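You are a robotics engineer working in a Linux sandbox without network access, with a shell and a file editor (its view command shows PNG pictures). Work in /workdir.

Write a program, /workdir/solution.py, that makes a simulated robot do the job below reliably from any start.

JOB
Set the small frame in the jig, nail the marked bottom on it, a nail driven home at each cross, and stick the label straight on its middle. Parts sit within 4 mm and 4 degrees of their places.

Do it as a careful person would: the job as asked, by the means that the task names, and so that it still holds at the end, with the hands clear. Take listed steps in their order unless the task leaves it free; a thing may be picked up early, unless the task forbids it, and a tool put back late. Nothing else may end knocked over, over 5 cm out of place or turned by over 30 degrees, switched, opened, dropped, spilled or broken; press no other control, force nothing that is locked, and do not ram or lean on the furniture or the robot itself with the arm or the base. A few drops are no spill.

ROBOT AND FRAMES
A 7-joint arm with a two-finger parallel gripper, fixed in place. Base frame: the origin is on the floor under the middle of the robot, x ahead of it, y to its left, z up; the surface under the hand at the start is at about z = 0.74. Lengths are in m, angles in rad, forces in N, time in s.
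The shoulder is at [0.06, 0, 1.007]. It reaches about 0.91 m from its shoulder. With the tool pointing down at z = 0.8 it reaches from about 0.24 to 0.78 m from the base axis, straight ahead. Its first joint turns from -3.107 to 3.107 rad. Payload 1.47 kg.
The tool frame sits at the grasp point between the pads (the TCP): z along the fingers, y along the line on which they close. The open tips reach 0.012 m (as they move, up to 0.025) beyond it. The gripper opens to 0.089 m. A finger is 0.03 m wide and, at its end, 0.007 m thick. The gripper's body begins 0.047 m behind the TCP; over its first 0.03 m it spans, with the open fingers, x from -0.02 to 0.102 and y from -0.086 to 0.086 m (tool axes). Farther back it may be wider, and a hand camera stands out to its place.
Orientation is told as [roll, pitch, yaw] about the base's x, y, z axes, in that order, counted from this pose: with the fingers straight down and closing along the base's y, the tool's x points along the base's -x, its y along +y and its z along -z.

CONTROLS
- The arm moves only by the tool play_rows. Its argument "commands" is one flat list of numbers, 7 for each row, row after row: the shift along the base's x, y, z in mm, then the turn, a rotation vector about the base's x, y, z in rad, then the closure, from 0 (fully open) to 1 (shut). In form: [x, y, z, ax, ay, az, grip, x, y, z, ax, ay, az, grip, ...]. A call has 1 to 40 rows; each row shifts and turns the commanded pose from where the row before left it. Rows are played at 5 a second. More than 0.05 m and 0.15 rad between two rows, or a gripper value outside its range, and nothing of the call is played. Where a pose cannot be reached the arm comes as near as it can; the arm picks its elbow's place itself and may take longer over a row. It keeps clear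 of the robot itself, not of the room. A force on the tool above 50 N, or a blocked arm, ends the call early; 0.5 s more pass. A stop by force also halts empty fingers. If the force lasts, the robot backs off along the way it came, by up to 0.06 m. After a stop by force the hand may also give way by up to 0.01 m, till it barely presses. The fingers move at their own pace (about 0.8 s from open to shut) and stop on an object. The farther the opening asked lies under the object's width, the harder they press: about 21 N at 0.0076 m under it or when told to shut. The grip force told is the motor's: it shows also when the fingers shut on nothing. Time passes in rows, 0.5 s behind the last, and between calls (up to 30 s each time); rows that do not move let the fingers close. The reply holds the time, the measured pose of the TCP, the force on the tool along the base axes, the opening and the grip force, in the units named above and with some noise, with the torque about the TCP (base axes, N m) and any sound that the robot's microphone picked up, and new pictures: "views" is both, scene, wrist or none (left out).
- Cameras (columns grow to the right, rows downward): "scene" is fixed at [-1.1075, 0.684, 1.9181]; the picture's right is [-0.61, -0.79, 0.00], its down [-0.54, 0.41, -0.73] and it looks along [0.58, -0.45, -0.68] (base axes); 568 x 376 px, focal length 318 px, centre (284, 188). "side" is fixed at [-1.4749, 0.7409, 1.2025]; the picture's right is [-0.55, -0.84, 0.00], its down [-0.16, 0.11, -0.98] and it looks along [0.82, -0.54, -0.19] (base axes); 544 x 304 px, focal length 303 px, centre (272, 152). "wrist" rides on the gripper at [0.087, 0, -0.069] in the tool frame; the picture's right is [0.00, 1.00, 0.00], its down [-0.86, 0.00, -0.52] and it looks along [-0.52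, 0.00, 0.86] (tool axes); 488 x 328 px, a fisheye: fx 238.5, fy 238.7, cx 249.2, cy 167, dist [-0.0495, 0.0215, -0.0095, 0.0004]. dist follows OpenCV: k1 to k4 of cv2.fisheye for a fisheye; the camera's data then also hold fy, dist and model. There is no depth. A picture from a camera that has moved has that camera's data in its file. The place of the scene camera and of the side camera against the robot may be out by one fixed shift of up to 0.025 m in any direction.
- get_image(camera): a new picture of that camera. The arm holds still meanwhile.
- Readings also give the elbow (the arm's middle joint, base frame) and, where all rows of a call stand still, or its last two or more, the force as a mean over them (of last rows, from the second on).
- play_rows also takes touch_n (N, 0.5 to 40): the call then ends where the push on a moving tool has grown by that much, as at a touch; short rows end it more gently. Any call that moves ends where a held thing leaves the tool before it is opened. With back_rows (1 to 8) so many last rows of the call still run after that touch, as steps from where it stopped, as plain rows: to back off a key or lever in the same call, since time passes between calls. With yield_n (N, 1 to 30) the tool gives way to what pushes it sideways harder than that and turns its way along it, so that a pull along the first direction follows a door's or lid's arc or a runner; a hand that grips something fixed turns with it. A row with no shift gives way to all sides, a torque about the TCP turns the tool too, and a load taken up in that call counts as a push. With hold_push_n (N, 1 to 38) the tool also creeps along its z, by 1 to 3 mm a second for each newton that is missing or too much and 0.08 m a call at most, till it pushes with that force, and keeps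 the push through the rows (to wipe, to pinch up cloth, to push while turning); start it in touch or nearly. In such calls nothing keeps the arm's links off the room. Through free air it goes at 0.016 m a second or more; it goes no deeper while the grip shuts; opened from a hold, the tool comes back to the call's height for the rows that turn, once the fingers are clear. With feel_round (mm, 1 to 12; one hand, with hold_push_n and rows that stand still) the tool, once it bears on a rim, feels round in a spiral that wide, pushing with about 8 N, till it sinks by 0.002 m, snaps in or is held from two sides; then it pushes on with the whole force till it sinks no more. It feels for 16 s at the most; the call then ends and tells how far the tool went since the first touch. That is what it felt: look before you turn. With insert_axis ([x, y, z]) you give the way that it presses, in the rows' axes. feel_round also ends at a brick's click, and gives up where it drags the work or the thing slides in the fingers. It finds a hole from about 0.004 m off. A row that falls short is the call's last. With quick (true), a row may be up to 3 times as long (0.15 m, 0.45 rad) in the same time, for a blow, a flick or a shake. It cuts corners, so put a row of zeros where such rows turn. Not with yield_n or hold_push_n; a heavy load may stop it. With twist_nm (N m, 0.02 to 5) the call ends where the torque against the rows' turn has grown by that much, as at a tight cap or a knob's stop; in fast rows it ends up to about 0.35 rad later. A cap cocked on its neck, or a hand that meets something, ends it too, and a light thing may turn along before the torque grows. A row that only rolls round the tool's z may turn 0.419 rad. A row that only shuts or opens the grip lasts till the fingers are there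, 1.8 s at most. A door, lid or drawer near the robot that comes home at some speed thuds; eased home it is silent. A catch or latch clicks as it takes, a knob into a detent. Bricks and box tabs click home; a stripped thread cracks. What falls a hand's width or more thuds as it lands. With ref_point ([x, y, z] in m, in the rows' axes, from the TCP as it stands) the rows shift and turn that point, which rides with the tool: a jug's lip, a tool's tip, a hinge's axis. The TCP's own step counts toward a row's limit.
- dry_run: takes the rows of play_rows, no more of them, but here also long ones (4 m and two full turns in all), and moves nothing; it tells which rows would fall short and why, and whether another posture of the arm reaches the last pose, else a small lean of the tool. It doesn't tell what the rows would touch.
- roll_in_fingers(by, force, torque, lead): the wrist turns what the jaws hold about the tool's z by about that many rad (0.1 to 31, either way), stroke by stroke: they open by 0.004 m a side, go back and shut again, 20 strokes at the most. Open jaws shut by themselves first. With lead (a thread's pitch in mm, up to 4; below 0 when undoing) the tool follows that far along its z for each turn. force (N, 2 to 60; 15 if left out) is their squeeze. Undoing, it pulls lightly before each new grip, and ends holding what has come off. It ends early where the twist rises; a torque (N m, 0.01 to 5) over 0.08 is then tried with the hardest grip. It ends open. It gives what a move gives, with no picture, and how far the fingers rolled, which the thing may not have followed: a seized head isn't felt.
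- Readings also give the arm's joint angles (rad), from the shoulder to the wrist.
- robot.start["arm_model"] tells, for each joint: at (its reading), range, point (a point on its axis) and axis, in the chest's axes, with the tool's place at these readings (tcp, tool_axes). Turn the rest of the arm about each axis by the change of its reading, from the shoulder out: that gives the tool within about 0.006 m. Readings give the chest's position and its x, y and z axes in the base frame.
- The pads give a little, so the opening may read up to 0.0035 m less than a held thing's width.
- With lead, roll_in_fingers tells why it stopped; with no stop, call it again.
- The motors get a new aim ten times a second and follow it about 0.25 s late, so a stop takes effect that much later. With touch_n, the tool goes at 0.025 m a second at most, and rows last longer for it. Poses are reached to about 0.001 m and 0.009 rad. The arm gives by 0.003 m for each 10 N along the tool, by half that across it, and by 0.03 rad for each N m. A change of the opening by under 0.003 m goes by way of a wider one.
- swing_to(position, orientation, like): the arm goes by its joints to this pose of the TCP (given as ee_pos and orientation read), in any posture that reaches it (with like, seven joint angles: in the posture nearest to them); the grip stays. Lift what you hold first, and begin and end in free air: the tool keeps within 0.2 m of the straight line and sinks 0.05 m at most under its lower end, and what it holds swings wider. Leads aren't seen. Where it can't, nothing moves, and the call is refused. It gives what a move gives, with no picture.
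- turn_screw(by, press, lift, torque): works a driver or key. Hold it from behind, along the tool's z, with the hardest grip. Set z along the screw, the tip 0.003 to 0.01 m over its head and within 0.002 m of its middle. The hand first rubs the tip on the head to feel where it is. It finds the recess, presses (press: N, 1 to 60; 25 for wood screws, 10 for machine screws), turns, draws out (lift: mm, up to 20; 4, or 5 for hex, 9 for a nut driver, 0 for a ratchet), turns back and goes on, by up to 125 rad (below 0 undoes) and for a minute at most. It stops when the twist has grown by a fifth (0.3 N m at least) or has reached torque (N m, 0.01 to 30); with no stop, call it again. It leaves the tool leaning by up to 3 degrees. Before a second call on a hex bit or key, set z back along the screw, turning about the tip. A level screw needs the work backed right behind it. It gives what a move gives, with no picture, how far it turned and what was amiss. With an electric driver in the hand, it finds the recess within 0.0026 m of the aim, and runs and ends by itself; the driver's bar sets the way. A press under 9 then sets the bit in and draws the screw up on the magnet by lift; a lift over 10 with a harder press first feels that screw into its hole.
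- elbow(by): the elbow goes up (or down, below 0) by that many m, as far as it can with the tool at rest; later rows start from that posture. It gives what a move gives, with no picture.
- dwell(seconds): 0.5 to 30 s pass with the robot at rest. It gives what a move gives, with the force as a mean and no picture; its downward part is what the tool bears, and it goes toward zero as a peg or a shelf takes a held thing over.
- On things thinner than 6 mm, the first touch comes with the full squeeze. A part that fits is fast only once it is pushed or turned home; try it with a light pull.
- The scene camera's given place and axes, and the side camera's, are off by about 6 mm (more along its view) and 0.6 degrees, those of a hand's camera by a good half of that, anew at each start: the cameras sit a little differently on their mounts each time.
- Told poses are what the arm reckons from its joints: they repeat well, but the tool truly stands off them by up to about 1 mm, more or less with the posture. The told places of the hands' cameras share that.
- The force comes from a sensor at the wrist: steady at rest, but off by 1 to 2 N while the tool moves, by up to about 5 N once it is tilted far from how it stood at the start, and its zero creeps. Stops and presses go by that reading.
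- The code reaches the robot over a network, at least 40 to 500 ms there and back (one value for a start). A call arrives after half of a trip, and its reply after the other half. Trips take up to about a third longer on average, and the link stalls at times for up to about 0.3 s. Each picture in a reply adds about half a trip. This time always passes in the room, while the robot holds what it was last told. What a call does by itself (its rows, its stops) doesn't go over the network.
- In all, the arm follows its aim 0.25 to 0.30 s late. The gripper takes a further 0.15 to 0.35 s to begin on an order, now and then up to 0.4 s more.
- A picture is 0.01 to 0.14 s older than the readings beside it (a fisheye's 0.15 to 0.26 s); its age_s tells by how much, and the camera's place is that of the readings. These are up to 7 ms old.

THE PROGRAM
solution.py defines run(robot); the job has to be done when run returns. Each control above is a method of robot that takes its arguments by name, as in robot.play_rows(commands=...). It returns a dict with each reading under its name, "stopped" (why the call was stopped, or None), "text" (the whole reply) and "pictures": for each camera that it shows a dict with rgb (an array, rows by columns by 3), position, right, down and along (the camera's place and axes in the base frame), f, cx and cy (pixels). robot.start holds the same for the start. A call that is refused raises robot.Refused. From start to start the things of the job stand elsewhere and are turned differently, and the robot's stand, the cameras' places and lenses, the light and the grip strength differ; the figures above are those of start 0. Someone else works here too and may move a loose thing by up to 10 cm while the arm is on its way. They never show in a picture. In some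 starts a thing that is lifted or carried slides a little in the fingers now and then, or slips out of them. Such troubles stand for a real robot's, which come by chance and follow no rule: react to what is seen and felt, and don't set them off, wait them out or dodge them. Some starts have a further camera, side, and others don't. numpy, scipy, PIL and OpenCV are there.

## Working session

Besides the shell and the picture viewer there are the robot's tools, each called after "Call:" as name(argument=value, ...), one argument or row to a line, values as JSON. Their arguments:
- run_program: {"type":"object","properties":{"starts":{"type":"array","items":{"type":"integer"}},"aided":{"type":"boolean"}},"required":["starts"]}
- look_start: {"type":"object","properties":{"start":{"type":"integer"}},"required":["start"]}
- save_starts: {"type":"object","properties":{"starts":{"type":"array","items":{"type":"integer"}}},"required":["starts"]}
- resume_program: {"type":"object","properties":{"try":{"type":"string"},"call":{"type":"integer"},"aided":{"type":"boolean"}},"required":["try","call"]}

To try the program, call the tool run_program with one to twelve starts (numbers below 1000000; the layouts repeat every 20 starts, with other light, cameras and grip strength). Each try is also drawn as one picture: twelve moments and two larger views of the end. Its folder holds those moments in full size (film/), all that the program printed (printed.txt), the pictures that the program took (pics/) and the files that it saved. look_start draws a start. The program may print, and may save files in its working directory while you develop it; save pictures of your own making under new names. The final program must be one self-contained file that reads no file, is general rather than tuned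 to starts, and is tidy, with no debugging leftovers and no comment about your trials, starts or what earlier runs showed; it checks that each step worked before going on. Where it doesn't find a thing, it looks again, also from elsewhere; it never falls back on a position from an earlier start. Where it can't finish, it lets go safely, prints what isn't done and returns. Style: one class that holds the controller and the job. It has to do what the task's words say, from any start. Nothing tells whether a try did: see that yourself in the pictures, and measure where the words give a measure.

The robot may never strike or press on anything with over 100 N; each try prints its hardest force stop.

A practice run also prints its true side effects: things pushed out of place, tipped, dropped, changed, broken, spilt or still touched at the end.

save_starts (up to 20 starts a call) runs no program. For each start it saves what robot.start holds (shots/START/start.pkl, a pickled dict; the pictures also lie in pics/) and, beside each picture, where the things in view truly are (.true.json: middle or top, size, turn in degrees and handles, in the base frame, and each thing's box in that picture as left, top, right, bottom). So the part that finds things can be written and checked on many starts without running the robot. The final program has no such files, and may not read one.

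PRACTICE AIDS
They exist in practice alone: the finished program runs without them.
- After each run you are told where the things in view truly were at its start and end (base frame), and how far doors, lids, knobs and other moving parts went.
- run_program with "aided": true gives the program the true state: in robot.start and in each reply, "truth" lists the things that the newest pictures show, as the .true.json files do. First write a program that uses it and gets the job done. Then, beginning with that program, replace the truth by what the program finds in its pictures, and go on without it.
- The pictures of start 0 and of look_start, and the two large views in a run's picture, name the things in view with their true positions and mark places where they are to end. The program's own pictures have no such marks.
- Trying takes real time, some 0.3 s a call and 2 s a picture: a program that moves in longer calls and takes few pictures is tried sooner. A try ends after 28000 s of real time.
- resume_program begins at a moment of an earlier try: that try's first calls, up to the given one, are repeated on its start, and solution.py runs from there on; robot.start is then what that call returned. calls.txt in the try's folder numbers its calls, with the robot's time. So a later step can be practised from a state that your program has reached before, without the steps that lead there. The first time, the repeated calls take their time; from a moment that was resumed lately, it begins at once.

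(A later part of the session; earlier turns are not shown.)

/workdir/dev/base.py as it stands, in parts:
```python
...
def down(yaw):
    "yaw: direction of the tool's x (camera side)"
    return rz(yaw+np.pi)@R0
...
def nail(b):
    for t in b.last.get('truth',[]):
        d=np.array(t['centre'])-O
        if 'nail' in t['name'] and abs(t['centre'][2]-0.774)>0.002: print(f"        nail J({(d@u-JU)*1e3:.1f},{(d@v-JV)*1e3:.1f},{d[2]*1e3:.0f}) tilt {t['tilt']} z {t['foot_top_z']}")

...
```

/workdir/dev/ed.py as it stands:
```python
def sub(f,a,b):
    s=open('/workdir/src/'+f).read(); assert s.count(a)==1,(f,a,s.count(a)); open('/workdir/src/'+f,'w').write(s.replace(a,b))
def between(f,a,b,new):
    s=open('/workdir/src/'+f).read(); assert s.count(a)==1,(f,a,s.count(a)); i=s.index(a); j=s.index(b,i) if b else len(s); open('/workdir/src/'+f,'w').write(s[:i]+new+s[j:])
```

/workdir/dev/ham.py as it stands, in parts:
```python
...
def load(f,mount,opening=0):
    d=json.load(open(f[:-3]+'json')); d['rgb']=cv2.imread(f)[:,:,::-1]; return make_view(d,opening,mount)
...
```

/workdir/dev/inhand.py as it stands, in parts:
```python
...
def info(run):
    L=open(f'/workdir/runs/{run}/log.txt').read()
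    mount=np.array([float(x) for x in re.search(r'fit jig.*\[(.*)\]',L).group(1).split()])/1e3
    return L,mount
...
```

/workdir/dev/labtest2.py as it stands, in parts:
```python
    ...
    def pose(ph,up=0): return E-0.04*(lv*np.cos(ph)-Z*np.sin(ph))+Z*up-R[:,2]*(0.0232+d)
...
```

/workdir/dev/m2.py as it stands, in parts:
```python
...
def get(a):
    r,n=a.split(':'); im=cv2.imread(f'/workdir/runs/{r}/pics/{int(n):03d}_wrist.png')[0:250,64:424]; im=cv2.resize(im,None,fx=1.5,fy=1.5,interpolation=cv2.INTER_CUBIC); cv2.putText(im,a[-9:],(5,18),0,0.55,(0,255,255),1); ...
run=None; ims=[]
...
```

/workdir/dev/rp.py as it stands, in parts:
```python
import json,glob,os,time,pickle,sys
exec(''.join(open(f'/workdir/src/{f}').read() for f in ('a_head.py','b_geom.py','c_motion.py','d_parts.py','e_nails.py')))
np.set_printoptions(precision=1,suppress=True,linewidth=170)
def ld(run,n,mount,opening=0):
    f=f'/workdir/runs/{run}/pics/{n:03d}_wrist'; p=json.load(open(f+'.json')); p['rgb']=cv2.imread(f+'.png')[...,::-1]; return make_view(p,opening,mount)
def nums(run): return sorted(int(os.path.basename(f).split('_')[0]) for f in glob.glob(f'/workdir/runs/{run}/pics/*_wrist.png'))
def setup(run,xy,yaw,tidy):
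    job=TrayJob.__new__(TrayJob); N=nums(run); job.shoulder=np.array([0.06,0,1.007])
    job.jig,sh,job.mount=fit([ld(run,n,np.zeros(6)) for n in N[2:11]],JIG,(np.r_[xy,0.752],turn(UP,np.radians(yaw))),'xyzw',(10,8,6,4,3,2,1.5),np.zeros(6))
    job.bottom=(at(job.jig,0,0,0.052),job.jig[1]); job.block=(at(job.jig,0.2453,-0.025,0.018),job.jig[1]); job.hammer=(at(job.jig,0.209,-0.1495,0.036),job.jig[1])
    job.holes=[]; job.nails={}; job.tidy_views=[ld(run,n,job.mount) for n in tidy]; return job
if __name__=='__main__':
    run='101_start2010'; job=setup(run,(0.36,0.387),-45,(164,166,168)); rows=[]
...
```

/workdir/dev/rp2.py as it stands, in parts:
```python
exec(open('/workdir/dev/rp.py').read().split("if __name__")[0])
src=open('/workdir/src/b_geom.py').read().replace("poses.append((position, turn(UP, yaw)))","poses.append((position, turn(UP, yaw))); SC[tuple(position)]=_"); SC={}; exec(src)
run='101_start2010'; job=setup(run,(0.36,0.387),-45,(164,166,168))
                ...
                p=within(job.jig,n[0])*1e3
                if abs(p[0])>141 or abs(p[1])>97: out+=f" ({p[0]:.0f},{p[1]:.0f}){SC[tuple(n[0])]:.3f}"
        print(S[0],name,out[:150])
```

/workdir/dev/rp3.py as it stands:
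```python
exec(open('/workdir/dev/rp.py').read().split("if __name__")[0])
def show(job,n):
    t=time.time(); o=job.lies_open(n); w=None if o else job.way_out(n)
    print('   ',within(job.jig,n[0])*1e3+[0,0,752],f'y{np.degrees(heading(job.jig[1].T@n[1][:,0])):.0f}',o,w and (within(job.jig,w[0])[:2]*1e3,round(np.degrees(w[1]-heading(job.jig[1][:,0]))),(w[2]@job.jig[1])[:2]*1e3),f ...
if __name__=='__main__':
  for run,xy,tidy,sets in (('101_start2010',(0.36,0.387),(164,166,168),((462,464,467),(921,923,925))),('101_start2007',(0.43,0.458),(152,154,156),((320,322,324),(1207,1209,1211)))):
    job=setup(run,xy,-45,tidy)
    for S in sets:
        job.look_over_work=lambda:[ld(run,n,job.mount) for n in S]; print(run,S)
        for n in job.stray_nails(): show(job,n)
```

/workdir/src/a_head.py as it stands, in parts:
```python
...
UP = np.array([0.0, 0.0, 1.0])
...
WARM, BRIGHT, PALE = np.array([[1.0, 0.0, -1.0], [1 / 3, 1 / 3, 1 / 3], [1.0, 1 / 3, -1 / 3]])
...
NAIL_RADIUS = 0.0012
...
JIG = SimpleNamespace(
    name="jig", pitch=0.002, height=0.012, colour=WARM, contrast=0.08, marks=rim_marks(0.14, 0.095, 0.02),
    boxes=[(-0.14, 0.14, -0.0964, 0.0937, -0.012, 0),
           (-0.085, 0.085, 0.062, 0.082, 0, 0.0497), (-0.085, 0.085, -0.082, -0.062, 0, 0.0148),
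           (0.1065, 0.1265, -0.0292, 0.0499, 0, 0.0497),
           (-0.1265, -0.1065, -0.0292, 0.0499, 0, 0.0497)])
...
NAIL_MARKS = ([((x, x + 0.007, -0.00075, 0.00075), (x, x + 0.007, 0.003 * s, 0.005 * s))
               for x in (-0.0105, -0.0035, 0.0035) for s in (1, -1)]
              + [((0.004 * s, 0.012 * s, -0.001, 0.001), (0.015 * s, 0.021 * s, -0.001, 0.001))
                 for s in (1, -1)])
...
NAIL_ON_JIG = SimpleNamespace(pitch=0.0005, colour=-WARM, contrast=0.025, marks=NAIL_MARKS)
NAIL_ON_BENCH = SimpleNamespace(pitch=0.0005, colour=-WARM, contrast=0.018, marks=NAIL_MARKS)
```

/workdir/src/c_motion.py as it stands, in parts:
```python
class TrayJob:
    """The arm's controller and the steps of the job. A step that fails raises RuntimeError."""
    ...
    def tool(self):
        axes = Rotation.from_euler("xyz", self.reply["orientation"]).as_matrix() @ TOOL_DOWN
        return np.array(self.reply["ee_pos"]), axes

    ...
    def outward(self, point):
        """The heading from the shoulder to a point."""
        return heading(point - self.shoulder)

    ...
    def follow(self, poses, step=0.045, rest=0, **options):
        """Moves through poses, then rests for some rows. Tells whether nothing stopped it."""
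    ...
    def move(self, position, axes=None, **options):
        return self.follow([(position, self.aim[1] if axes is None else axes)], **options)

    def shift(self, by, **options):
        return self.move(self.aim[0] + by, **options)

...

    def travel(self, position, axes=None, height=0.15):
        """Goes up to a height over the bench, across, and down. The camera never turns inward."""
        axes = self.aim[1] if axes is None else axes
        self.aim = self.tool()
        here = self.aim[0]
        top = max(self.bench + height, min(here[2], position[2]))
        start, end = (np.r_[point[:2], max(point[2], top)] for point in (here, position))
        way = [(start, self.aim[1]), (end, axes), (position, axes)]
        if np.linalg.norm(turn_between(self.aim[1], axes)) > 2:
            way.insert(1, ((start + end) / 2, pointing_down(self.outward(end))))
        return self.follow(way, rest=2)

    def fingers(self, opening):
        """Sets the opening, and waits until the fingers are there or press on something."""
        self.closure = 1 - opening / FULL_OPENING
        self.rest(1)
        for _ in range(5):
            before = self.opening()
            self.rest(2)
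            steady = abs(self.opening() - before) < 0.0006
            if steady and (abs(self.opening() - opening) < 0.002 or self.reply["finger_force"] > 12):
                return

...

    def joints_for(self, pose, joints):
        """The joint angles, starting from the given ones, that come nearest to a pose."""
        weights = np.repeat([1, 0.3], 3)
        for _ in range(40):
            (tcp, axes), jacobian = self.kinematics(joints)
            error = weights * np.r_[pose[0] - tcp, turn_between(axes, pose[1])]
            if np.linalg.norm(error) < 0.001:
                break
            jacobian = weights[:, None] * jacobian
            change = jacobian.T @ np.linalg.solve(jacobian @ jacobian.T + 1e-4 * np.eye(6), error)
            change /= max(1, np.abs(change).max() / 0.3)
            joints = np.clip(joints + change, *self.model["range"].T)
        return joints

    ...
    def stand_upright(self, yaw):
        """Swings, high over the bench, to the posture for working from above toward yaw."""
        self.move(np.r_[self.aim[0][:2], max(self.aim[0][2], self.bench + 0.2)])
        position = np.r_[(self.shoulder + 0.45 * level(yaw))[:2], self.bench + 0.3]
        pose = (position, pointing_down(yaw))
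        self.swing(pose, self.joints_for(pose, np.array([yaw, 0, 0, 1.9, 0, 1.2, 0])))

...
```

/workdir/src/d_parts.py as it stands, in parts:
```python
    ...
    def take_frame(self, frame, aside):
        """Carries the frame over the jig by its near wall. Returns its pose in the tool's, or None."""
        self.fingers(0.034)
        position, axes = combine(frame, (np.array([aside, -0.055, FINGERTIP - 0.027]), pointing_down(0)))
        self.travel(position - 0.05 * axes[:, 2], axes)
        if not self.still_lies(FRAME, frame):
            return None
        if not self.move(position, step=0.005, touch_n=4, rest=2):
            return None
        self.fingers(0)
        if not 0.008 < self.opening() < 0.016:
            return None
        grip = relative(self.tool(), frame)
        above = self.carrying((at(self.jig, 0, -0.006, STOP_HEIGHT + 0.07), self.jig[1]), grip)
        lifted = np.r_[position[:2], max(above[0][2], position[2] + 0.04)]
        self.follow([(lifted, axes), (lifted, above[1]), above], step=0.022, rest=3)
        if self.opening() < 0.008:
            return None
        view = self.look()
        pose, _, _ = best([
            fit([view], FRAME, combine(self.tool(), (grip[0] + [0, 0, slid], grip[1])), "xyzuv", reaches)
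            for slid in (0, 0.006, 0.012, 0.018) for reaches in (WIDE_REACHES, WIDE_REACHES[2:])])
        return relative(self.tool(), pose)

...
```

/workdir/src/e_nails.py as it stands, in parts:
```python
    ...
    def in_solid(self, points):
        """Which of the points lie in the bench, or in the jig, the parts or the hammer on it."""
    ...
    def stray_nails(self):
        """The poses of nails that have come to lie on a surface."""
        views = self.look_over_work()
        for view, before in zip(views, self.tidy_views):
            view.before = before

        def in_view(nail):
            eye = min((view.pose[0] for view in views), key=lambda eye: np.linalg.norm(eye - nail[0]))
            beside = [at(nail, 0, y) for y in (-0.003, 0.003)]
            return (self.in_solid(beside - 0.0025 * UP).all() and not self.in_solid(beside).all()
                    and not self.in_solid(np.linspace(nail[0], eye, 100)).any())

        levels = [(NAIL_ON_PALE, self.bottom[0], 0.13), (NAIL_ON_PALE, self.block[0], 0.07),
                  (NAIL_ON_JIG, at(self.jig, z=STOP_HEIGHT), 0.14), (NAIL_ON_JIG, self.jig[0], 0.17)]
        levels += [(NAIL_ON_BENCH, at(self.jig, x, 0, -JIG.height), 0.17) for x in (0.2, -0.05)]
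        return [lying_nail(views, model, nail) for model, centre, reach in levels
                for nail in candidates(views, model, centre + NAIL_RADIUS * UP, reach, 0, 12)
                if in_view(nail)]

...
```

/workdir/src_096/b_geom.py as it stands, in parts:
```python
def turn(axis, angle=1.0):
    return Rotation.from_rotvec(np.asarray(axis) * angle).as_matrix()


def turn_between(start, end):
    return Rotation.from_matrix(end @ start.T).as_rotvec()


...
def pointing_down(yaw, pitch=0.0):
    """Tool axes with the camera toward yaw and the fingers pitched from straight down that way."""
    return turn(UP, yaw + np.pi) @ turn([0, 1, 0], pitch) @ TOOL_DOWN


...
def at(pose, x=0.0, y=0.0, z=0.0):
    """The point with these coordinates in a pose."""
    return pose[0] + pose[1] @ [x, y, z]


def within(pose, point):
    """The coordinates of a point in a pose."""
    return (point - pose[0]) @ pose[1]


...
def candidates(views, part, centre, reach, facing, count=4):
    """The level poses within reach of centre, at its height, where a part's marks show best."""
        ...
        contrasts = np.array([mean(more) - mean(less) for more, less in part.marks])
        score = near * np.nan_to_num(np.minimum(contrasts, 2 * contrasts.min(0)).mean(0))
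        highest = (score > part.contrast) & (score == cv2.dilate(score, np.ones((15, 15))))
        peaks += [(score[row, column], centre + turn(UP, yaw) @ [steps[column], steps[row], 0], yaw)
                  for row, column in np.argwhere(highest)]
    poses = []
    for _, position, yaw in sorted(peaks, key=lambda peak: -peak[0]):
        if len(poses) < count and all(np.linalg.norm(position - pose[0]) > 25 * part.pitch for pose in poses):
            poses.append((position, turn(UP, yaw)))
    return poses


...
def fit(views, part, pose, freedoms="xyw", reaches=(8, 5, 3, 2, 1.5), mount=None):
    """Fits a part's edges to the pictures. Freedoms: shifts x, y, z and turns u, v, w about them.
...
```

```bash
cd /workdir; cat > /tmp/e1.py <<'EOF'
exec(open('/workdir/dev/ed.py').read())
between('c_motion.py','    def travel(','    def fingers(','''    def travel(self, position, axes=None, height=0.15):
        """Goes up to a height over the bench, across, and down. The camera never turns inward."""
        axes = self.aim[1] if axes is None else axes
        for unwound in (False, True):
            self.aim = self.tool()
            here = self.aim[0]
            top = max(self.bench + height, min(here[2], position[2]))
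            start, end = (np.r_[point[:2], max(point[2], top)] for point in (here, position))
            way = [(start, self.aim[1]), (end, axes), (position, axes)]
            if np.linalg.norm(turn_between(self.aim[1], axes)) > 2:
                way.insert(1, ((start + end) / 2, pointing_down(self.outward(end))))
            free = self.follow(way, rest=2)
            if unwound or not (free and self.is_wound_up()):
                return free
            self.aim = self.tool()
            self.stand_upright(self.outward(position))

''')
sub('c_motion.py','''    def joints_for(''','''    def is_wound_up(self):
        """Whether the tool falls short of its aim with a rolling joint at the end of its range."""
        spare = np.abs(self.model["range"].T - self.reply["joint angles"]).min(0)
        return spare[::2].min() < 0.15 and np.linalg.norm(self.tool()[0] - self.aim[0]) > 0.003

    def joints_for(''')
sub('d_parts.py','''        if not self.move(position, step=0.005, touch_n=4, rest=2):
            return None
''','''        if not self.move(position, step=0.005, touch_n=4, rest=2):
            if np.linalg.norm(self.tool()[0] - position) > 0.013:
                return None
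            self.shift(-0.002 * axes[:, 2], rest=2)
''')
EOF
python3 /tmp/e1.py; bash build.sh
python3 - <<'EOF'
import pickle,numpy as np
s=pickle.load(open('/workdir/shots/0/start.pkl','rb')); print(np.array(s['arm_model']['range']).T)
EOF
ls runs | grep '^102'; for r in 102_start2007 102_start2030; do ls runs/$r/pics | grep wrist.png | sed 's/_wrist.png//' | tr '\n' ' '; echo; head -c 600 runs/$r/printed.txt; echo; done; cat dev/m2.py
```

```text
undefined: []
[[-3.05433 -2.02458 -3.05433 -0.05236 -3.05433 -1.65806 -3.05433]
 [ 3.05433  2.05949  3.05433  3.15905  3.05433  3.10669  3.05433]]
102_start2004
102_start2007
102_start2009
102_start2010
102_start2021
102_start2024
102_start2027
102_start2028
102_start2029
102_start2030
102_start2031
102_start2049
000 007 010 012 015 017 020 022 025 027 030 032 035 037 042 049 074 077 079 082 090 116 118 121 123 125 128 130 146 148 150 153 155 157 162 164 166 171 184 186 188 193 195 197 213 231 276 281 293 296 298 302 304 306 323 325 327 331 345 347 349 354 356 358 373 375 377 381 394 396 

000 007 010 012 015 017 020 022 025 027 030 032 035 037 043 050 076 078 081 083 091 117 119 135 137 140 142 144 147 151 153 155 160 173 176 178 182 184 186 202 222 273 277 290 292 295 297 299 301 303 305 307 312 314 316 320 333 335 337 341 343 346 361 364 368 370 372 389 391 393 

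import sys,cv2,numpy as np
def get(a):
    r,n=a.split(':'); im=cv2.imread(f'/workdir/runs/{r}/pics/{int(n):03d}_wrist.png')[0:250,64:424]; im=cv2.resize(im,None,fx=1.5,fy=1.5,interpolation=cv2.INTER_CUBIC); cv2.putText(im,a[-9:],(5,18),0,0.55,(0,255,255),1); return im
run=None; ims=[]
for a in sys.argv[1:]:
    if ':' in a: run=a.split(':')[0]
    else: a=f'{run}:{a}'
    ims.append(get(a))
while len(ims)%3: ims.append(ims[0]*0)
cv2.imwrite('/workdir/dev/o.png',np.vstack([np.hstack(ims[i:i+3]) for i in range(0,len(ims),3)]))
```

```bash
cd /workdir; grep -n "is_wound_up" src/c_motion.py; grep -n "0.013" src/d_parts.py | head -3; ls runs/102_start2007 runs/102_start2030 | head -20; grep -n "look_over_work\|stray_nails" runs/102_start2007/log.txt | head -12; echo; grep -n "look_over_work\|stray_nails" runs/102_start2030/log.txt | head -14; sed -n 1,8p runs/102_start2007/log.txt | cut -c1-200;  sed -n 1,8p runs/102_start2030/log.txt | cut -c1-200
```

```text
93:            if unwound or not (free and self.is_wound_up()):
150:    def is_wound_up(self):
33:            if np.linalg.norm(self.tool()[0] - position) > 0.013:
83:            bottom = (self.locate(BOTTOM, self.jig[0], 0.013) if laid
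164:            bottom = self.locate(BOTTOM, self.jig[0], 0.013)
runs/102_start2007:
calls.txt
film
film.png
log.txt
pics
printed.txt
solution.py
state.pkl

runs/102_start2030:
calls.txt
film
film.png
log.txt
pics
printed.txt
solution.py
state.pkl
182:130 look_over_work t216 T(204.3,-26.4,893.9) F(-0.5,-0.2,0.1) w0.0 g23
183:131 look_over_work t217 T(204.3,-26.4,893.9) F(-0.5,-0.2,0.1) w0.0 g22
184:132 look_over_work t221 T(250.0,-48.8,912.9) F(-0.5,-0.5,0.2) w0.0 g23
185:133 look_over_work get_image  | frame(-1.2,0.9,775.0) y180 t0 | bottom(-1.2,0.9,801.0) y0 t0 | label(290.1,88.7,816.0) y-33 t0
186:134 look_over_work t223 T(130.1,-49.7,912.6) F(-0.5,-0.5,0.0) w0.0 g23
187:135 look_over_work get_image  | frame(-1.2,0.9,775.0) y180 t0 | bottom(-1.2,0.9,801.0) y0 t0 | label(290.1,88.7,816.0) y-33 t0
188:136 look_over_work t225 T(-19.9,-48.7,911.7) F(-0.5,-0.4,-0.0) w0.0 g23
189:137 look_over_work get_image  | frame(-1.2,0.9,775.0) y180 t0 | bottom(-1.2,0.9,801.0) y0 t0 | label(290.1,88.7,816.0) y-33 t0
214:158 look_over_work<stray_nails t256 T(152.5,-169.4,901.8) F(-0.4,-0.2,-0.1) w0.0 g23
215:159 look_over_work<stray_nails t257 T(152.5,-169.4,901.8) F(-0.4,-0.3,-0.1) w0.0 g23
216:160 look_over_work<stray_nails t260 T(249.6,-49.0,913.1) F(-0.7,-0.1,-0.2) w0.0 g22
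217:161 look_over_work<stray_nails get_image  | frame(-1.2,0.9,775.0) y180 t0 | bottom(-1.2,0.9,801.0) y0 t0 | nail(-41.5,-25.3,805.0) y2 t88 | label(290.1,88.7,816.0) y-33 t0

169:120 look_over_work t202 T(204.6,-23.7,892.8) F(-0.4,0.3,0.4) w0.0 g23
170:121 look_over_work t204 T(204.6,-23.7,892.8) F(-0.5,0.4,0.4) w0.0 g23
171:122 look_over_work t207 T(250.5,-49.4,910.9) F(-0.4,0.2,0.1) w0.0 g23
172:123 look_over_work get_image  | frame(0.2,1.3,775.0) y-0 t0 | bottom(-0.5,0.6,801.0) y-0 t0 | label(284.6,152.3,816.0) y-5 t0
173:124 look_over_work t210 T(129.5,-49.1,911.3) F(-0.8,0.2,0.1) w0.0 g23
174:125 look_over_work get_image  | frame(0.2,1.3,775.0) y-0 t0 | bottom(-0.5,0.6,801.0) y-0 t0 | label(284.6,152.3,816.0) y-5 t0
175:126 look_over_work t212 T(-19.8,-49.6,911.1) F(-1.0,0.5,0.2) w0.0 g22
176:127 look_over_work get_image  | frame(0.2,1.3,775.0) y-0 t0 | bottom(-0.5,0.6,801.0) y-0 t0 | label(284.6,152.3,816.0) y-5 t0
201:148 look_over_work<stray_nails t244 T(156.8,-169.2,901.0) F(-0.3,0.7,0.1) w0.0 g23
202:149 look_over_work<stray_nails t245 T(156.8,-169.2,901.0) F(-0.3,0.7,0.1) w0.0 g23
203:150 look_over_work<stray_nails t249 T(250.2,-49.3,910.9) F(-0.5,0.1,0.3) w0.0 g23
204:151 look_over_work<stray_nails get_image  | frame(0.2,1.3,775.0) y-0 t0 | bottom(-0.5,0.6,801.0) y-0 t0 | nail(-40.8,-7.2,805.0) y40 t88 | label(284.6,152.3,816.0) y-5 t0
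205:152 look_over_work<stray_nails t251 T(129.8,-49.5,911.6) F(-0.5,0.2,0.0) w0.0 g23
206:153 look_over_work<stray_nails get_image  | frame(0.2,1.3,775.0) y-0 t0 | bottom(-0.5,0.6,801.0) y-0 t0 | nail(-40.8,-7.2,805.0) y40 t88 | label(284.6,152.3,816.0) y-5 t0
1 stand_upright<find_jig t1 T(379.8,95.1,1110.8) F(0.0,-0.1,-0.0) w88.7 g0
2 stand_upright<find_jig t4 T(491.5,127.6,1040.3) F(-0.1,0.1,0.3) w88.7 g0 q[ 0.35 -0.1  -0.06  1.94 -0.    1.3   0.  ] 
3 find_jig t6 T(491.5,128.0,1040.5) F(-0.2,0.0,-0.0) w0.0 g23
4 find_jig t7 T(491.6,128.0,1040.4) F(-0.1,0.1,-0.1) w0.0 g22
5 find_jig t9 T(536.7,142.6,1058.1) F(0.1,0.2,0.2) w0.0 g23
6 find_jig get_image  | frame(88.0,655.0,763.0) y138 t0 | bottom(260.0,713.0,788.0) y-45 t0 | label(698.0,315.0,816.0) y-78 t0
   search jig None
7 find_jig t12 T(410.9,352.8,1058.6) F(-0.2,0.3,0.1) w0.0 g22
1 stand_upright<find_jig t1 T(444.5,76.9,1096.6) F(-0.1,-0.0,-0.1) w88.8 g0
2 stand_upright<find_jig t5 T(501.1,87.9,1039.5) F(-0.2,-0.2,0.3) w88.8 g0 q[ 0.22 -0.1  -0.02  1.94 -0.    1.3   0.01] 
3 find_jig t6 T(501.6,88.3,1039.6) F(-0.1,0.2,0.4) w0.0 g23
4 find_jig t8 T(501.5,88.3,1039.6) F(-0.1,0.2,0.4) w0.0 g23
5 find_jig t9 T(547.7,97.4,1059.1) F(0.0,0.3,0.3) w0.0 g22
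6 find_jig get_image  | frame(67.0,519.0,763.0) y-46 t0 | bottom(190.0,642.0,788.0) y-45 t0 | label(668.0,294.0,816.0) y-50 t0
   search jig None
7 find_jig t12 T(441.3,319.4,1058.1) F(-0.3,0.6,0.1) w0.0 g22
```

```bash
cd /workdir; cat > dev/rp4.py <<'EOF'
exec(open('/workdir/dev/rp.py').read().split("if __name__")[0])
src=open('/workdir/src/b_geom.py').read().replace("poses.append((position, turn(UP, yaw)))","poses.append((position, turn(UP, yaw))); SC[tuple(position)]=_"); SC={}; exec(src)
def setup2(run,xy,tidy,first):
    job=TrayJob.__new__(TrayJob); N=nums(run); job.shoulder=np.array([0.06,0,1.007])
    job.jig,sh,job.mount=fit([ld(run,n,np.zeros(6)) for n in N[2:11]],JIG,(np.r_[xy,0.752],turn(UP,np.radians(-45))),'xyzw',(10,8,6,4,3,2,1.5),np.zeros(6))
    job.tidy_views=[ld(run,n,job.mount) for n in tidy]; print(sh); return job
for run,xy,tidy,sets in (('102_start2007',(0.43,0.458),(146,148,150),((162,164,166),(323,325,327),(345,347,349),(373,375,377))),('102_start2030',(0.36,0.387),(135,137,140),((151,153,155),(333,335,337),(389,391,393)))):
    log=[l for l in open(f'/workdir/runs/{run}/log.txt') if 'look_over_work get_image' in l or 'look_over_work<stray_nails get_image' in l]
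    print(run,[l.split()[0] for l in log])
EOF
python3 dev/rp4.py; grep -n "get_image" runs/102_start2007/calls.txt | sed -n '28,36p'
```

```text
102_start2007 ['133', '135', '137', '161', '163', '165', '262', '264', '266', '281', '283', '285', '310', '312', '314', '328', '330', '332']
102_start2030 ['123', '125', '127', '151', '153', '155', '271', '273', '275', '299', '301', '303', '324', '326', '328', '343', '345', '347']
119:119 198.9 s get_image
121:121 201.0 s get_image
123:123 204.2 s get_image
125:125 206.3 s get_image
127:127 210.0 s get_image
129:129 215.3 s get_image
133:133 220.8 s get_image
135:135 222.9 s get_image
137:137 225.2 s get_image
```

```bash
cd /workdir; cat > dev/rp4.py <<'EOF'
exec(open('/workdir/dev/rp.py').read().split("if __name__")[0])
src=open('/workdir/src/b_geom.py').read().replace("poses.append((position, turn(UP, yaw)))","poses.append((position, turn(UP, yaw))); SC[tuple(position)]=_"); SC={}; exec(src)
def setup2(run,xy):
    job=TrayJob.__new__(TrayJob); N=nums(run)[1:]; job.shoulder=np.array([0.06,0,1.007])
    L=[l for l in open(f'/workdir/runs/{run}/log.txt') if ' get_image' in l]
    W=[n for n,l in zip(N,L) if 'look_over_work' in l]; J=[n for n,l in zip(N,L) if 'find_jig' in l]
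    job.jig,sh,job.mount=fit([ld(run,n,np.zeros(6)) for n in J[-9:]],JIG,(np.r_[xy,0.752],turn(UP,np.radians(-45))),'xyzw',(10,8,6,4,3,2,1.5),np.zeros(6))
    job.bottom=(at(job.jig,0,0,0.052),job.jig[1]); job.block=(at(job.jig,0.2453,-0.025,0.018),job.jig[1]); job.hammer=(at(job.jig,0.209,-0.1495,0.036),job.jig[1]); job.holes=[]; job.nails={}
    job.tidy_views=[ld(run,n,job.mount) for n in W[:3]]; print(run,sh); return job,[W[i:i+3] for i in range(3,len(W),3)]
def go(run,job,sets):
  for S in sets:
    views=[ld(run,n,job.mount) for n in S]
    for v,b in zip(views,job.tidy_views): v.before=b
    def in_view(nail):
        eye = min((view.pose[0] for view in views), key=lambda eye: np.linalg.norm(eye - nail[0]))
        beside = [at(nail, 0, y) for y in (-0.003, 0.003)]
        return (job.in_solid(beside - 0.0025 * UP).all() and not job.in_solid(beside).all() and not job.in_solid(np.linspace(nail[0], eye, 100)).any())
    for name,col in (('warm',-WARM),('mix',-WARM-0.5*BRIGHT),('dark',-BRIGHT)):
        m=SimpleNamespace(pitch=0.0005,colour=col,contrast=0.01,marks=NAIL_MARKS); out=''
        for n in candidates(views,m,at(job.jig,0.2,0,-0.012+NAIL_RADIUS),0.17,0,12):
            p=within(job.jig,n[0])*1e3
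            if in_view(n): out+=f" ({p[0]:.0f},{p[1]:.0f}){SC[tuple(n[0])]:.3f}"
        print(S[0],name,out[:130],flush=True)
if __name__=='__main__':
    run=sys.argv[1]
    if run.startswith('102'): job,sets=setup2(run,eval(sys.argv[2]))
    else: job=setup(run,(0.36,0.387),-45,(164,166,168)); sets=((437,439,441),(462,464,467),(921,923,925))
    go(run,job,sets)
EOF
(python3 dev/rp4.py 102_start2007 '(0.43,0.458)' > /tmp/a1 2>&1 &) ; (python3 dev/rp4.py 101_start2010 > /tmp/a3 2>&1 &); timeout 100 python3 dev/rp4.py 102_start2030 '(0.36,0.387)'; sleep 2; cat /tmp/a1 /tmp/a3; grep -o "nail([^)]*) y[-0-9]* t[0-9]*" runs/102_start2030/log.txt | uniq | tail -4
```

```text
102_start2030 0.7788792509982101
182 warm  (181,-165)0.012 (266,15)0.010
182 mix  (202,116)0.060 (226,120)0.052 (118,110)0.049 (78,112)0.045 (97,111)0.042 (147,110)0.037 (131,110)0.032 (180,112)0.031 (341,40)0.0
182 dark  (211,117)0.125 (197,115)0.099 (119,110)0.089 (82,112)0.085 (226,120)0.084 (103,110)0.082 (133,109)0.080 (150,110)0.069 (167,111)0
303 warm  (201,-64)0.079 (221,-65)0.064 (132,-98)0.062 (107,-98)0.057 (297,-64)0.050 (143,-84)0.049 (119,-98)0.048 (159,-37)0.045 (93,-97)0
303 mix  (324,116)0.459 (184,152)0.440 (211,162)0.398 (191,115)0.299 (197,157)0.259 (85,124)0.214 (224,166)0.210 (106,129)0.203 (131,111)0
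303 dark  (324,116)0.887 (185,153)0.807 (208,161)0.743 (191,115)0.540 (223,167)0.480 (105,129)0.382 (178,113)0.362 (156,111)0.355 (84,124)0
333 warm  (214,-65)0.072 (227,-66)0.060 (127,-98)0.055 (90,-97)0.049 (253,-66)0.048 (145,64)0.047 (107,-98)0.046 (324,-14)0.045 (74,-97)0.0
333 mix  (185,153)0.471 (208,161)0.409 (191,115)0.300 (85,124)0.232 (130,110)0.209 (116,111)0.207 (173,113)0.202 (156,111)0.192 (107,129)0
333 dark  (185,153)0.860 (208,161)0.743 (191,115)0.559 (84,124)0.386 (172,113)0.375 (104,128)0.368 (156,111)0.368 (129,110)0.366 (120,132)0
341 warm  (182,115)0.011 (137,123)0.011 (95,133)0.011
341 mix  (167,117)0.132 (145,121)0.107 (101,131)0.105 (293,111)0.096 (179,115)0.095 (277,110)0.091 (318,114)0.090 (244,109)0.087 (131,125)
341 dark  (168,117)0.239 (101,131)0.208 (150,120)0.198 (314,114)0.181 (281,110)0.181 (250,109)0.177 (297,111)0.166 (263,109)0.156 (130,125)
361 warm  (309,-7)0.130 (309,-23)0.129 (309,-40)0.125 (308,-58)0.111 (159,-39)0.062 (64,100)0.060 (301,-72)0.056 (228,166)0.053
361 mix  (175,113)0.413 (130,110)0.387 (210,112)0.378 (75,114)0.375 (116,111)0.372 (100,111)0.369 (324,116)0.355 (149,111)0.354 (284,111)0
361 dark  (175,113)0.767 (210,112)0.707 (130,110)0.681 (324,116)0.676 (86,112)0.660 (116,111)0.659 (289,111)0.647 (103,111)0.645 (253,110)0
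102_start2007 0.8369565217391305
193 warm  (262,124)0.014
193 mix  (267,40)0.055 (91,128)0.041 (248,40)0.039 (158,40)0.037 (172,40)0.037 (211,40)0.027 (103,131)0.027 (189,40)0.024 (228,40)0.023 (1
193 dark  (266,40)0.143 (250,40)0.117 (172,40)0.097 (159,40)0.093 (217,40)0.086 (202,40)0.083 (269,11)0.081 (163,-100)0.077 (189,40)0.077 (
293 warm  (212,-65)0.084 (226,-65)0.070 (90,-97)0.070 (125,-97)0.067 (72,-97)0.064 (248,136)0.057 (246,-65)0.056 (103,-97)0.053 (322,-14)0.
293 mix  (181,155)0.454 (205,164)0.360 (183,119)0.305 (156,116)0.215 (139,116)0.205 (99,131)0.196 (117,116)0.193 (120,136)0.187 (87,118)0.
293 dark  (181,155)0.880 (210,166)0.695 (196,161)0.687 (183,119)0.584 (156,116)0.406 (139,116)0.376 (98,131)0.373 (121,116)0.351 (120,136)0
302 warm  (159,-2)0.023 (299,128)0.010
302 mix  (159,1)0.122 (355,40)0.090 (306,40)0.088 (323,40)0.073 (287,40)0.066 (150,-100)0.046 (267,40)0.044 (252,40)0.030 (339,40)0.030 (2
302 dark  (306,40)0.206 (159,1)0.195 (363,40)0.190 (288,40)0.145 (345,40)0.142 (322,40)0.140 (265,40)0.128 (149,-99)0.117 (250,40)0.093
345 warm  (201,-64)0.083 (117,-97)0.071 (215,-65)0.069 (230,-65)0.068 (90,-97)0.064 (74,-97)0.064 (104,-97)0.060 (245,-65)0.051 (261,-65)0.
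345 mix  (181,155)0.467 (205,164)0.350 (184,119)0.299 (156,116)0.213 (139,116)0.203 (93,130)0.201 (125,116)0.194 (120,136)0.188 (87,118)0.
345 dark  (181,155)0.893 (210,166)0.705 (195,160)0.674 (184,119)0.585 (156,116)0.398 (93,130)0.382 (140,116)0.363 (126,116)0.362 (120,136)0
354 warm  (162,-57)0.058 (293,124)0.011
354 mix  (225,75)0.156 (162,-50)0.085 (308,40)0.058 (211,122)0.055 (224,125)0.054 (198,120)0.045 (290,40)0.042 (253,40)0.039 (267,40)0.038
354 dark  (225,75)0.291 (307,40)0.139 (251,40)0.113 (208,122)0.107 (224,125)0.099 (291,40)0.098 (268,40)0.094 (286,11)0.086 (361,40)0.086 (
437 warm  (150,-79)0.031 (354,-4)0.011 (150,-96)0.010 (149,-51)0.010 (294,-129)0.010 (352,-51)0.010 (202,123)0.010
437 mix  (151,-77)0.045 (179,119)0.033 (165,122)0.031 (265,114)0.023 (278,114)0.022 (251,113)0.019 (145,127)0.019 (317,117)0.018 (190,40)0
437 dark  (176,120)0.055 (159,123)0.047 (189,40)0.042 (319,118)0.042 (259,113)0.039 (205,40)0.038 (136,128)0.037 (278,114)0.037
462 warm  (149,-85)0.032 (197,129)0.011
462 mix  (166,122)0.076 (178,120)0.075 (279,114)0.059 (150,-80)0.056 (283,40)0.055 (318,117)0.052 (293,115)0.052 (298,40)0.051 (143,127)0.
462 dark  (284,40)0.159 (299,40)0.145 (272,40)0.134 (166,122)0.128 (180,119)0.127 (320,118)0.113 (278,114)0.107 (262,113)0.097 (301,115)0.0
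921 warm  (149,-83)0.031 (291,132)0.017 (247,17)0.015 (237,123)0.012 (193,-156)0.012 (338,-75)0.010 (318,119)0.010 (217,-106)0.010
921 mix  (208,119)0.089 (222,121)0.087 (291,136)0.061 (302,40)0.054 (235,123)0.054 (341,40)0.051 (273,131)0.050 (323,117)0.049 (327,40)0.0
921 dark  (225,122)0.166 (209,119)0.162 (337,40)0.118 (300,40)0.116 (242,125)0.114 (317,40)0.104 (319,117)0.097 (285,40)0.090 (288,115)0.07
nail(0.2,55.0,812.0) y200 t3
nail(274.5,-6.1,771.0) y-60 t88
nail(0.2,55.0,812.0) y200 t3
nail(274.5,-6.1,771.0) y-60 t88
```

```bash
cd /workdir; cat > /tmp/e2.py <<'EOF'
exec(open('/workdir/dev/ed.py').read())
sub('a_head.py','''contrast=0.018, marks=NAIL_MARKS)
''','''contrast=0.018, marks=NAIL_MARKS)
DARK_NAIL = SimpleNamespace(pitch=0.0005, colour=-WARM - BRIGHT / 2, contrast=0.1, marks=NAIL_MARKS)
''')
sub('e_nails.py','''for x in (0.2, -0.05)]
''','''for x in (0.2, -0.05)]
        levels += [(DARK_NAIL, at(self.jig, 0.21, 0, -JIG.height), 0.1)]
''')
EOF
python3 /tmp/e2.py; bash build.sh; awk 'length>110' solution.py | wc -l; cat > /tmp/t.py <<'EOF'
exec(open('/workdir/dev/rp3.py').read().split("if __name__=='__main__':\n  for")[0])
job=setup('102_start2007',(0.43,0.458),-45,(184,186,188)) if 0 else None
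exec(open('/workdir/dev/rp4.py').read().split("if __name__=='__main__':\n    run")[0])
job,sets=setup2('102_start2007',(0.43,0.458))
job.look_over_work=lambda:[ld('102_start2007',n,job.mount) for n in (354,356,358)]
for n in job.stray_nails(): print(within(job.jig,n[0])*1e3)
s=pickle.load(open('/workdir/shots/0/start.pkl','rb')); job.model={k:np.array(v) for k,v in s['arm_model'].items()}; job.reply=s; job.aim=job.tool(); print(job.is_wound_up())
EOF
python3 /tmp/t.py; grep -n "class \|^def run" solution.py
```

```text
undefined: []
0
102_start2007 0.8369565217391305
[161.2 -53.7 -10.8]
[225.6  76.3 -10.8]
False
358:class TrayJob:
1317:def run(robot):
```

Call:
run_program(
  starts=[3012,3013,3014,3015,3016,3017,3018,3019,3020,3021,3022,3023],
)

```text
start 3012: the program ran to its end; ended at 195 s after 121 calls; force stops 0; side effects: none; picture: runs/103_start3012/film.png
truly, at the start (base frame, m): small frame middle [0.187, 0.601, 0.763], turned 165.0 degrees; marked bottom middle [0.296, 0.748, 0.788], turned -45.0 degrees; paper label middle [0.751, 0.422, 0.816], turned -72.0 degrees; peen hammer middle [0.577, 0.17, 0.788], turned -45.0 degrees
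truly, at the end (base frame, m): small frame middle [0.466, 0.493, 0.775], turned 135.0 degrees; marked bottom middle [0.296, 0.748, 0.788], turned -45.0 degrees; paper label middle [0.751, 0.422, 0.816], turned -72.0 degrees; leaflet middle [0.567, 0.747, 0.873], turned -50.0 degrees
Stopped: the bottom could not be brought to the jig. Not done: lay the bottom on it, nail the bottom on, stick the label on.

start 3013: the program ran to its end; ended at 1373 s after 916 calls; force stops 0; side effects: none; picture: runs/103_start3013/film.png
truly, at the start (base frame, m): small frame middle [0.034, 0.695, 0.763], turned 149.0 degrees; marked bottom middle [0.225, 0.748, 0.788], turned -45.0 degrees; paper label middle [0.673, 0.339, 0.816], turned -54.0 degrees; peen hammer middle [0.506, 0.17, 0.788], turned -45.0 degrees
truly, at the end (base frame, m): small frame middle [0.395, 0.493, 0.775], turned 135.0 degrees; marked bottom middle [0.395, 0.492, 0.801], turned -45.0 degrees; paper label middle [0.395, 0.492, 0.804], turned -45.0 degrees; peen hammer middle [0.507, 0.169, 0.788], turned -45.0 degrees; leaflet middle [0.562, 0.718, 0.873], turned -54.0 degrees; label feeder middle [0.715, 0.37, 0.777], turned -54.0 degrees
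The tray is nailed and labelled.

start 3014: the program ran to its end; ended at 1304 s after 849 calls; force stops 0; side effects: none; picture: runs/103_start3014/film.png
truly, at the start (base frame, m): small frame middle [0.127, 0.574, 0.763], turned -37.0 degrees; marked bottom middle [0.296, 0.677, 0.788], turned -45.0 degrees; paper label middle [0.791, 0.317, 0.816], turned -55.0 degrees; peen hammer middle [0.577, 0.099, 0.788], turned -45.0 degrees; leaflet middle [0.594, 0.634, 0.873], turned -45.0 degrees
truly, at the end (base frame, m): small frame middle [0.465, 0.423, 0.775], turned -45.0 degrees; marked bottom middle [0.466, 0.422, 0.801], turned -45.0 degrees; paper label middle [0.466, 0.422, 0.804], turned -45.0 degrees; leaflet middle [0.594, 0.634, 0.873], turned -45.0 degrees; peen hammer middle [0.577, 0.099, 0.788], turned -45.0 degrees
The tray is nailed and labelled.

start 3015: the program ran to its end; ended at 1338 s after 831 calls; force stops 0; side effects: none; picture: runs/103_start3015/film.png
truly, at the start (base frame, m): small frame middle [0.437, 0.548, 0.763], turned -110.0 degrees; marked bottom middle [0.638, 0.47, 0.788], turned -90.0 degrees; paper label middle [0.646, -0.115, 0.816], turned -103.0 degrees; peen hammer middle [0.428, -0.138, 0.788], turned -90.0 degrees
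truly, at the end (base frame, m): small frame middle [0.577, 0.171, 0.775], turned -90.0 degrees; marked bottom middle [0.578, 0.169, 0.801], turned -90.0 degrees; paper label middle [0.579, 0.17, 0.804], turned -90.0 degrees; peen hammer middle [0.428, -0.138, 0.788], turned -90.0 degrees; leaflet middle [0.843, 0.294, 0.873], turned -99.0 degrees; label feeder middle [0.698, -0.127, 0.777], turned -103.0 degrees
The tray is nailed and labelled.

start 3016: the program ran to its end; ended at 1940 s after 1156 calls; force stops 0; side effects: none; picture: runs/103_start3016/film.png
truly, at the start (base frame, m): small frame middle [0.151, 0.592, 0.763], turned -32.0 degrees; marked bottom middle [0.26, 0.713, 0.788], turned -45.0 degrees; paper label middle [0.732, 0.296, 0.816], turned -54.0 degrees; peen hammer middle [0.542, 0.134, 0.788], turned -45.0 degrees
truly, at the end (base frame, m): small frame middle [0.429, 0.459, 0.775], turned -45.0 degrees; marked bottom middle [0.43, 0.457, 0.801], turned -45.0 degrees; paper label middle [0.428, 0.459, 0.804], turned -45.0 degrees; peen hammer middle [0.558, 0.123, 0.788], turned -48.0 degrees; leaflet middle [0.607, 0.661, 0.873], turned -37.0 degrees
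The tray is nailed and labelled.

start 3017: the program ran to its end; ended at 449 s after 198 calls; force stops 0; side effects: none; picture: runs/103_start3017/film.png
truly, at the start (base frame, m): small frame middle [0.011, 0.59, 0.763], turned 148.0 degrees; marked bottom middle [0.154, 0.677, 0.788], turned -45.0 degrees; paper label middle [0.561, 0.296, 0.816], turned -59.0 degrees; peen hammer middle [0.436, 0.099, 0.788], turned -45.0 degrees
truly, at the end (base frame, m): small frame middle [0.126, 0.495, 0.792], turned 136.0 degrees; marked bottom middle [0.154, 0.677, 0.788], turned -45.0 degrees; paper label middle [0.561, 0.296, 0.816], turned -59.0 degrees; leaflet middle [0.408, 0.696, 0.873], turned -48.0 degrees
Stopped: the frame does not sit in the jig. Not done: set the frame in the jig, lay the bottom on it, nail the bottom on, stick the label on.

start 3018: the program ran to its end; ended at 1329 s after 920 calls; force stops 0; side effects: none; picture: runs/103_start3018/film.png
truly, at the start (base frame, m): small frame middle [0.068, 0.608, 0.763], turned -53.0 degrees; marked bottom middle [0.225, 0.677, 0.788], turned -45.0 degrees; paper label middle [0.688, 0.277, 0.816], turned -30.0 degrees; peen hammer middle [0.506, 0.099, 0.788], turned -45.0 degrees
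truly, at the end (base frame, m): small frame middle [0.394, 0.422, 0.775], turned -45.0 degrees; marked bottom middle [0.395, 0.423, 0.801], turned -45.0 degrees; paper label middle [0.395, 0.423, 0.804], turned -45.0 degrees; peen hammer middle [0.507, 0.099, 0.788], turned -45.0 degrees; leaflet middle [0.559, 0.664, 0.873], turned -31.0 degrees; label feeder middle [0.714, 0.323, 0.777], turned -31.0 degrees
The tray is nailed and labelled.

start 3019: the program ran to its end; ended at 1292 s after 924 calls; force stops 0; side effects: none; picture: runs/103_start3019/film.png
truly, at the start (base frame, m): small frame middle [0.026, 0.537, 0.763], turned -51.0 degrees; marked bottom middle [0.154, 0.677, 0.788], turned -45.0 degrees; paper label middle [0.607, 0.336, 0.816], turned -66.0 degrees; leaflet middle [0.431, 0.692, 0.873], turned -46.0 degrees
truly, at the end (base frame, m): small frame middle [0.324, 0.422, 0.775], turned -45.0 degrees; marked bottom middle [0.324, 0.422, 0.801], turned -45.0 degrees; paper label middle [0.325, 0.423, 0.804], turned -45.0 degrees; leaflet middle [0.431, 0.692, 0.873], turned -46.0 degrees; peen hammer middle [0.434, 0.098, 0.788], turned -44.0 degrees; label feeder middle [0.655, 0.357, 0.777], turned -66.0 degrees
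The tray is nailed and labelled.

start 3020: the program ran to its end; ended at 1359 s after 858 calls; force stops 0; side effects: none; picture: runs/103_start3020/film.png
truly, at the start (base frame, m): small frame middle [0.034, 0.636, 0.763], turned -62.0 degrees; marked bottom middle [0.154, 0.748, 0.788], turned -45.0 degrees; paper label middle [0.655, 0.373, 0.816], turned -27.0 degrees
truly, at the end (base frame, m): small frame middle [0.323, 0.494, 0.775], turned -45.0 degrees; marked bottom middle [0.325, 0.493, 0.801], turned -45.0 degrees; paper label middle [0.325, 0.493, 0.804], turned -45.0 degrees; peen hammer middle [0.435, 0.169, 0.788], turned -45.0 degrees; leaflet middle [0.48, 0.782, 0.873], turned -48.0 degrees; label feeder middle [0.679, 0.42, 0.777], turned -27.0 degrees
The tray is nailed and labelled.

start 3021: the program ran to its end; ended at 1131 s after 759 calls; force stops 0; side effects: none; picture: runs/103_start3021/film.png
truly, at the start (base frame, m): small frame middle [0.13, 0.555, 0.763], turned 138.0 degrees; marked bottom middle [0.26, 0.713, 0.788], turned -45.0 degrees; paper label middle [0.773, 0.341, 0.816], turned -23.0 degrees
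truly, at the end (base frame, m): small frame middle [0.429, 0.458, 0.775], turned 135.0 degrees; marked bottom middle [0.43, 0.457, 0.801], turned -45.0 degrees; paper label middle [0.773, 0.341, 0.816], turned -23.0 degrees; peen hammer middle [0.541, 0.191, 0.774], turned -46.0 degrees; label feeder middle [0.793, 0.39, 0.777], turned -23.0 degrees
Stopped: the hammer slipped from the fingers. Not done: nail the bottom on, stick the label on.

start 3022: the program ran to its end; ended at 1330 s after 864 calls; force stops 0; side effects: none; picture: runs/103_start3022/film.png
truly, at the start (base frame, m): small frame middle [0.076, 0.488, 0.763], turned 152.0 degrees; marked bottom middle [0.19, 0.642, 0.788], turned -45.0 degrees; paper label middle [0.666, 0.262, 0.816], turned -32.0 degrees; peen hammer middle [0.471, 0.063, 0.788], turned -45.0 degrees; label feeder middle [0.694, 0.307, 0.777], turned -32.0 degrees
truly, at the end (base frame, m): small frame middle [0.359, 0.387, 0.775], turned 135.0 degrees; marked bottom middle [0.36, 0.387, 0.801], turned -45.0 degrees; paper label middle [0.361, 0.386, 0.804], turned -45.0 degrees; leaflet middle [0.528, 0.607, 0.873], turned -52.0 degrees; peen hammer middle [0.472, 0.063, 0.788], turned -45.0 degrees; label feeder middle [0.694, 0.307, 0.777], turned -32.0 degrees
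The tray is nailed and labelled.

start 3023: the program ran to its end; ended at 1247 s after 851 calls; force stops 0; side effects: none; picture: runs/103_start3023/film.png
truly, at the start (base frame, m): small frame middle [0.139, 0.549, 0.763], turned 133.0 degrees; marked bottom middle [0.26, 0.642, 0.788], turned -45.0 degrees; paper label middle [0.736, 0.224, 0.816], turned -37.0 degrees; peen hammer middle [0.542, 0.063, 0.788], turned -45.0 degrees
truly, at the end (base frame, m): small frame middle [0.429, 0.387, 0.775], turned 135.0 degrees; marked bottom middle [0.43, 0.387, 0.801], turned -45.0 degrees; paper label middle [0.43, 0.387, 0.804], turned -45.0 degrees; leaflet middle [0.558, 0.621, 0.873], turned -47.0 degrees; peen hammer middle [0.542, 0.063, 0.788], turned -45.0 degrees; label feeder middle [0.768, 0.266, 0.777], turned -38.0 degrees
The tray is nailed and labelled.
```

```bash
cd /workdir; cp solution.py dev/solution_103.py; for s in 3012 3017 3021; do echo == $s; ls runs/103_start$s/pics | grep wrist.png | sed 's/_wrist.png//' | tr '\n' ' '; echo; done; sed -n '62,121p' runs/103_start3012/calls.txt | cut -c1-110 | tr '\n' ';'
```

```text
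== 3012
000 007 010 012 015 018 020 023 025 028 030 033 035 038 040 043 045 048 053 060 085 088 090 093 101 108 111 119 126 128 136 143 145 
== 3017
000 007 010 012 015 018 020 023 026 028 031 034 036 042 057 059 069 081 083 093 104 107 112 123 126 128 130 133 135 138 146 157 160 168 179 181 189 200 202 205 207 209 212 214 222 233 235 
== 3021
000 007 010 012 015 017 020 022 025 027 030 032 035 040 047 074 076 079 081 090 115 117 134 136 138 140 143 145 150 152 154 159 217 275 331 386 443 499 501 503 
62 107.4 s play_rows;63 108.5 s play_rows;64 109.9 s play_rows;65 110.9 s play_rows;66 115.0 s play_rows;67 115.0 s get_image;68 117.1 s play_rows;69 117.2 s get_image;70 121.4 s play_rows;71 121.5 s get_image;72 123.6 s play_rows;73 123.7 s get_image;74 124.9 s play_rows;75 128.4 s swing_to;76 131.0 s swing_to;77 132.4 s play_rows;78 133.5 s play_rows;79 135.1 s play_rows;80 135.2 s get_image;81 136.4 s play_rows;82 139.5 s swing_to;83 140.9 s play_rows;84 141.9 s play_rows;85 144.8 s play_rows;86 144.8 s get_image;87 146.9 s play_rows;88 147.0 s get_image;89 148.3 s play_rows;90 150.4 s swing_to;91 153.0 s swing_to;92 154.5 s play_rows;93 155.5 s play_rows;94 157.1 s play_rows;95 157.2 s get_image;96 158.3 s play_rows;97 161.4 s swing_to;98 162.6 s play_rows;99 163.6 s play_rows;100 166.5 s play_rows;101 166.6 s get_image;102 168.6 s play_rows;103 168.7 s get_image;104 170.2 s play_rows;105 172.3 s swing_to;106 174.9 s swing_to;107 176.4 s play_rows;108 177.4 s play_rows;109 179.0 s play_rows;110 179.1 s get_image;111 180.4 s play_rows;112 183.4 s swing_to;113 184.6 s play_rows;114 185.7 s play_rows;115 188.5 s play_rows;116 188.6 s get_image;117 190.7 s play_rows;118 190.7 s get_image;119 192.4 s play_rows;120 193.4 s play_rows;121 195.0 s play_rows;
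```

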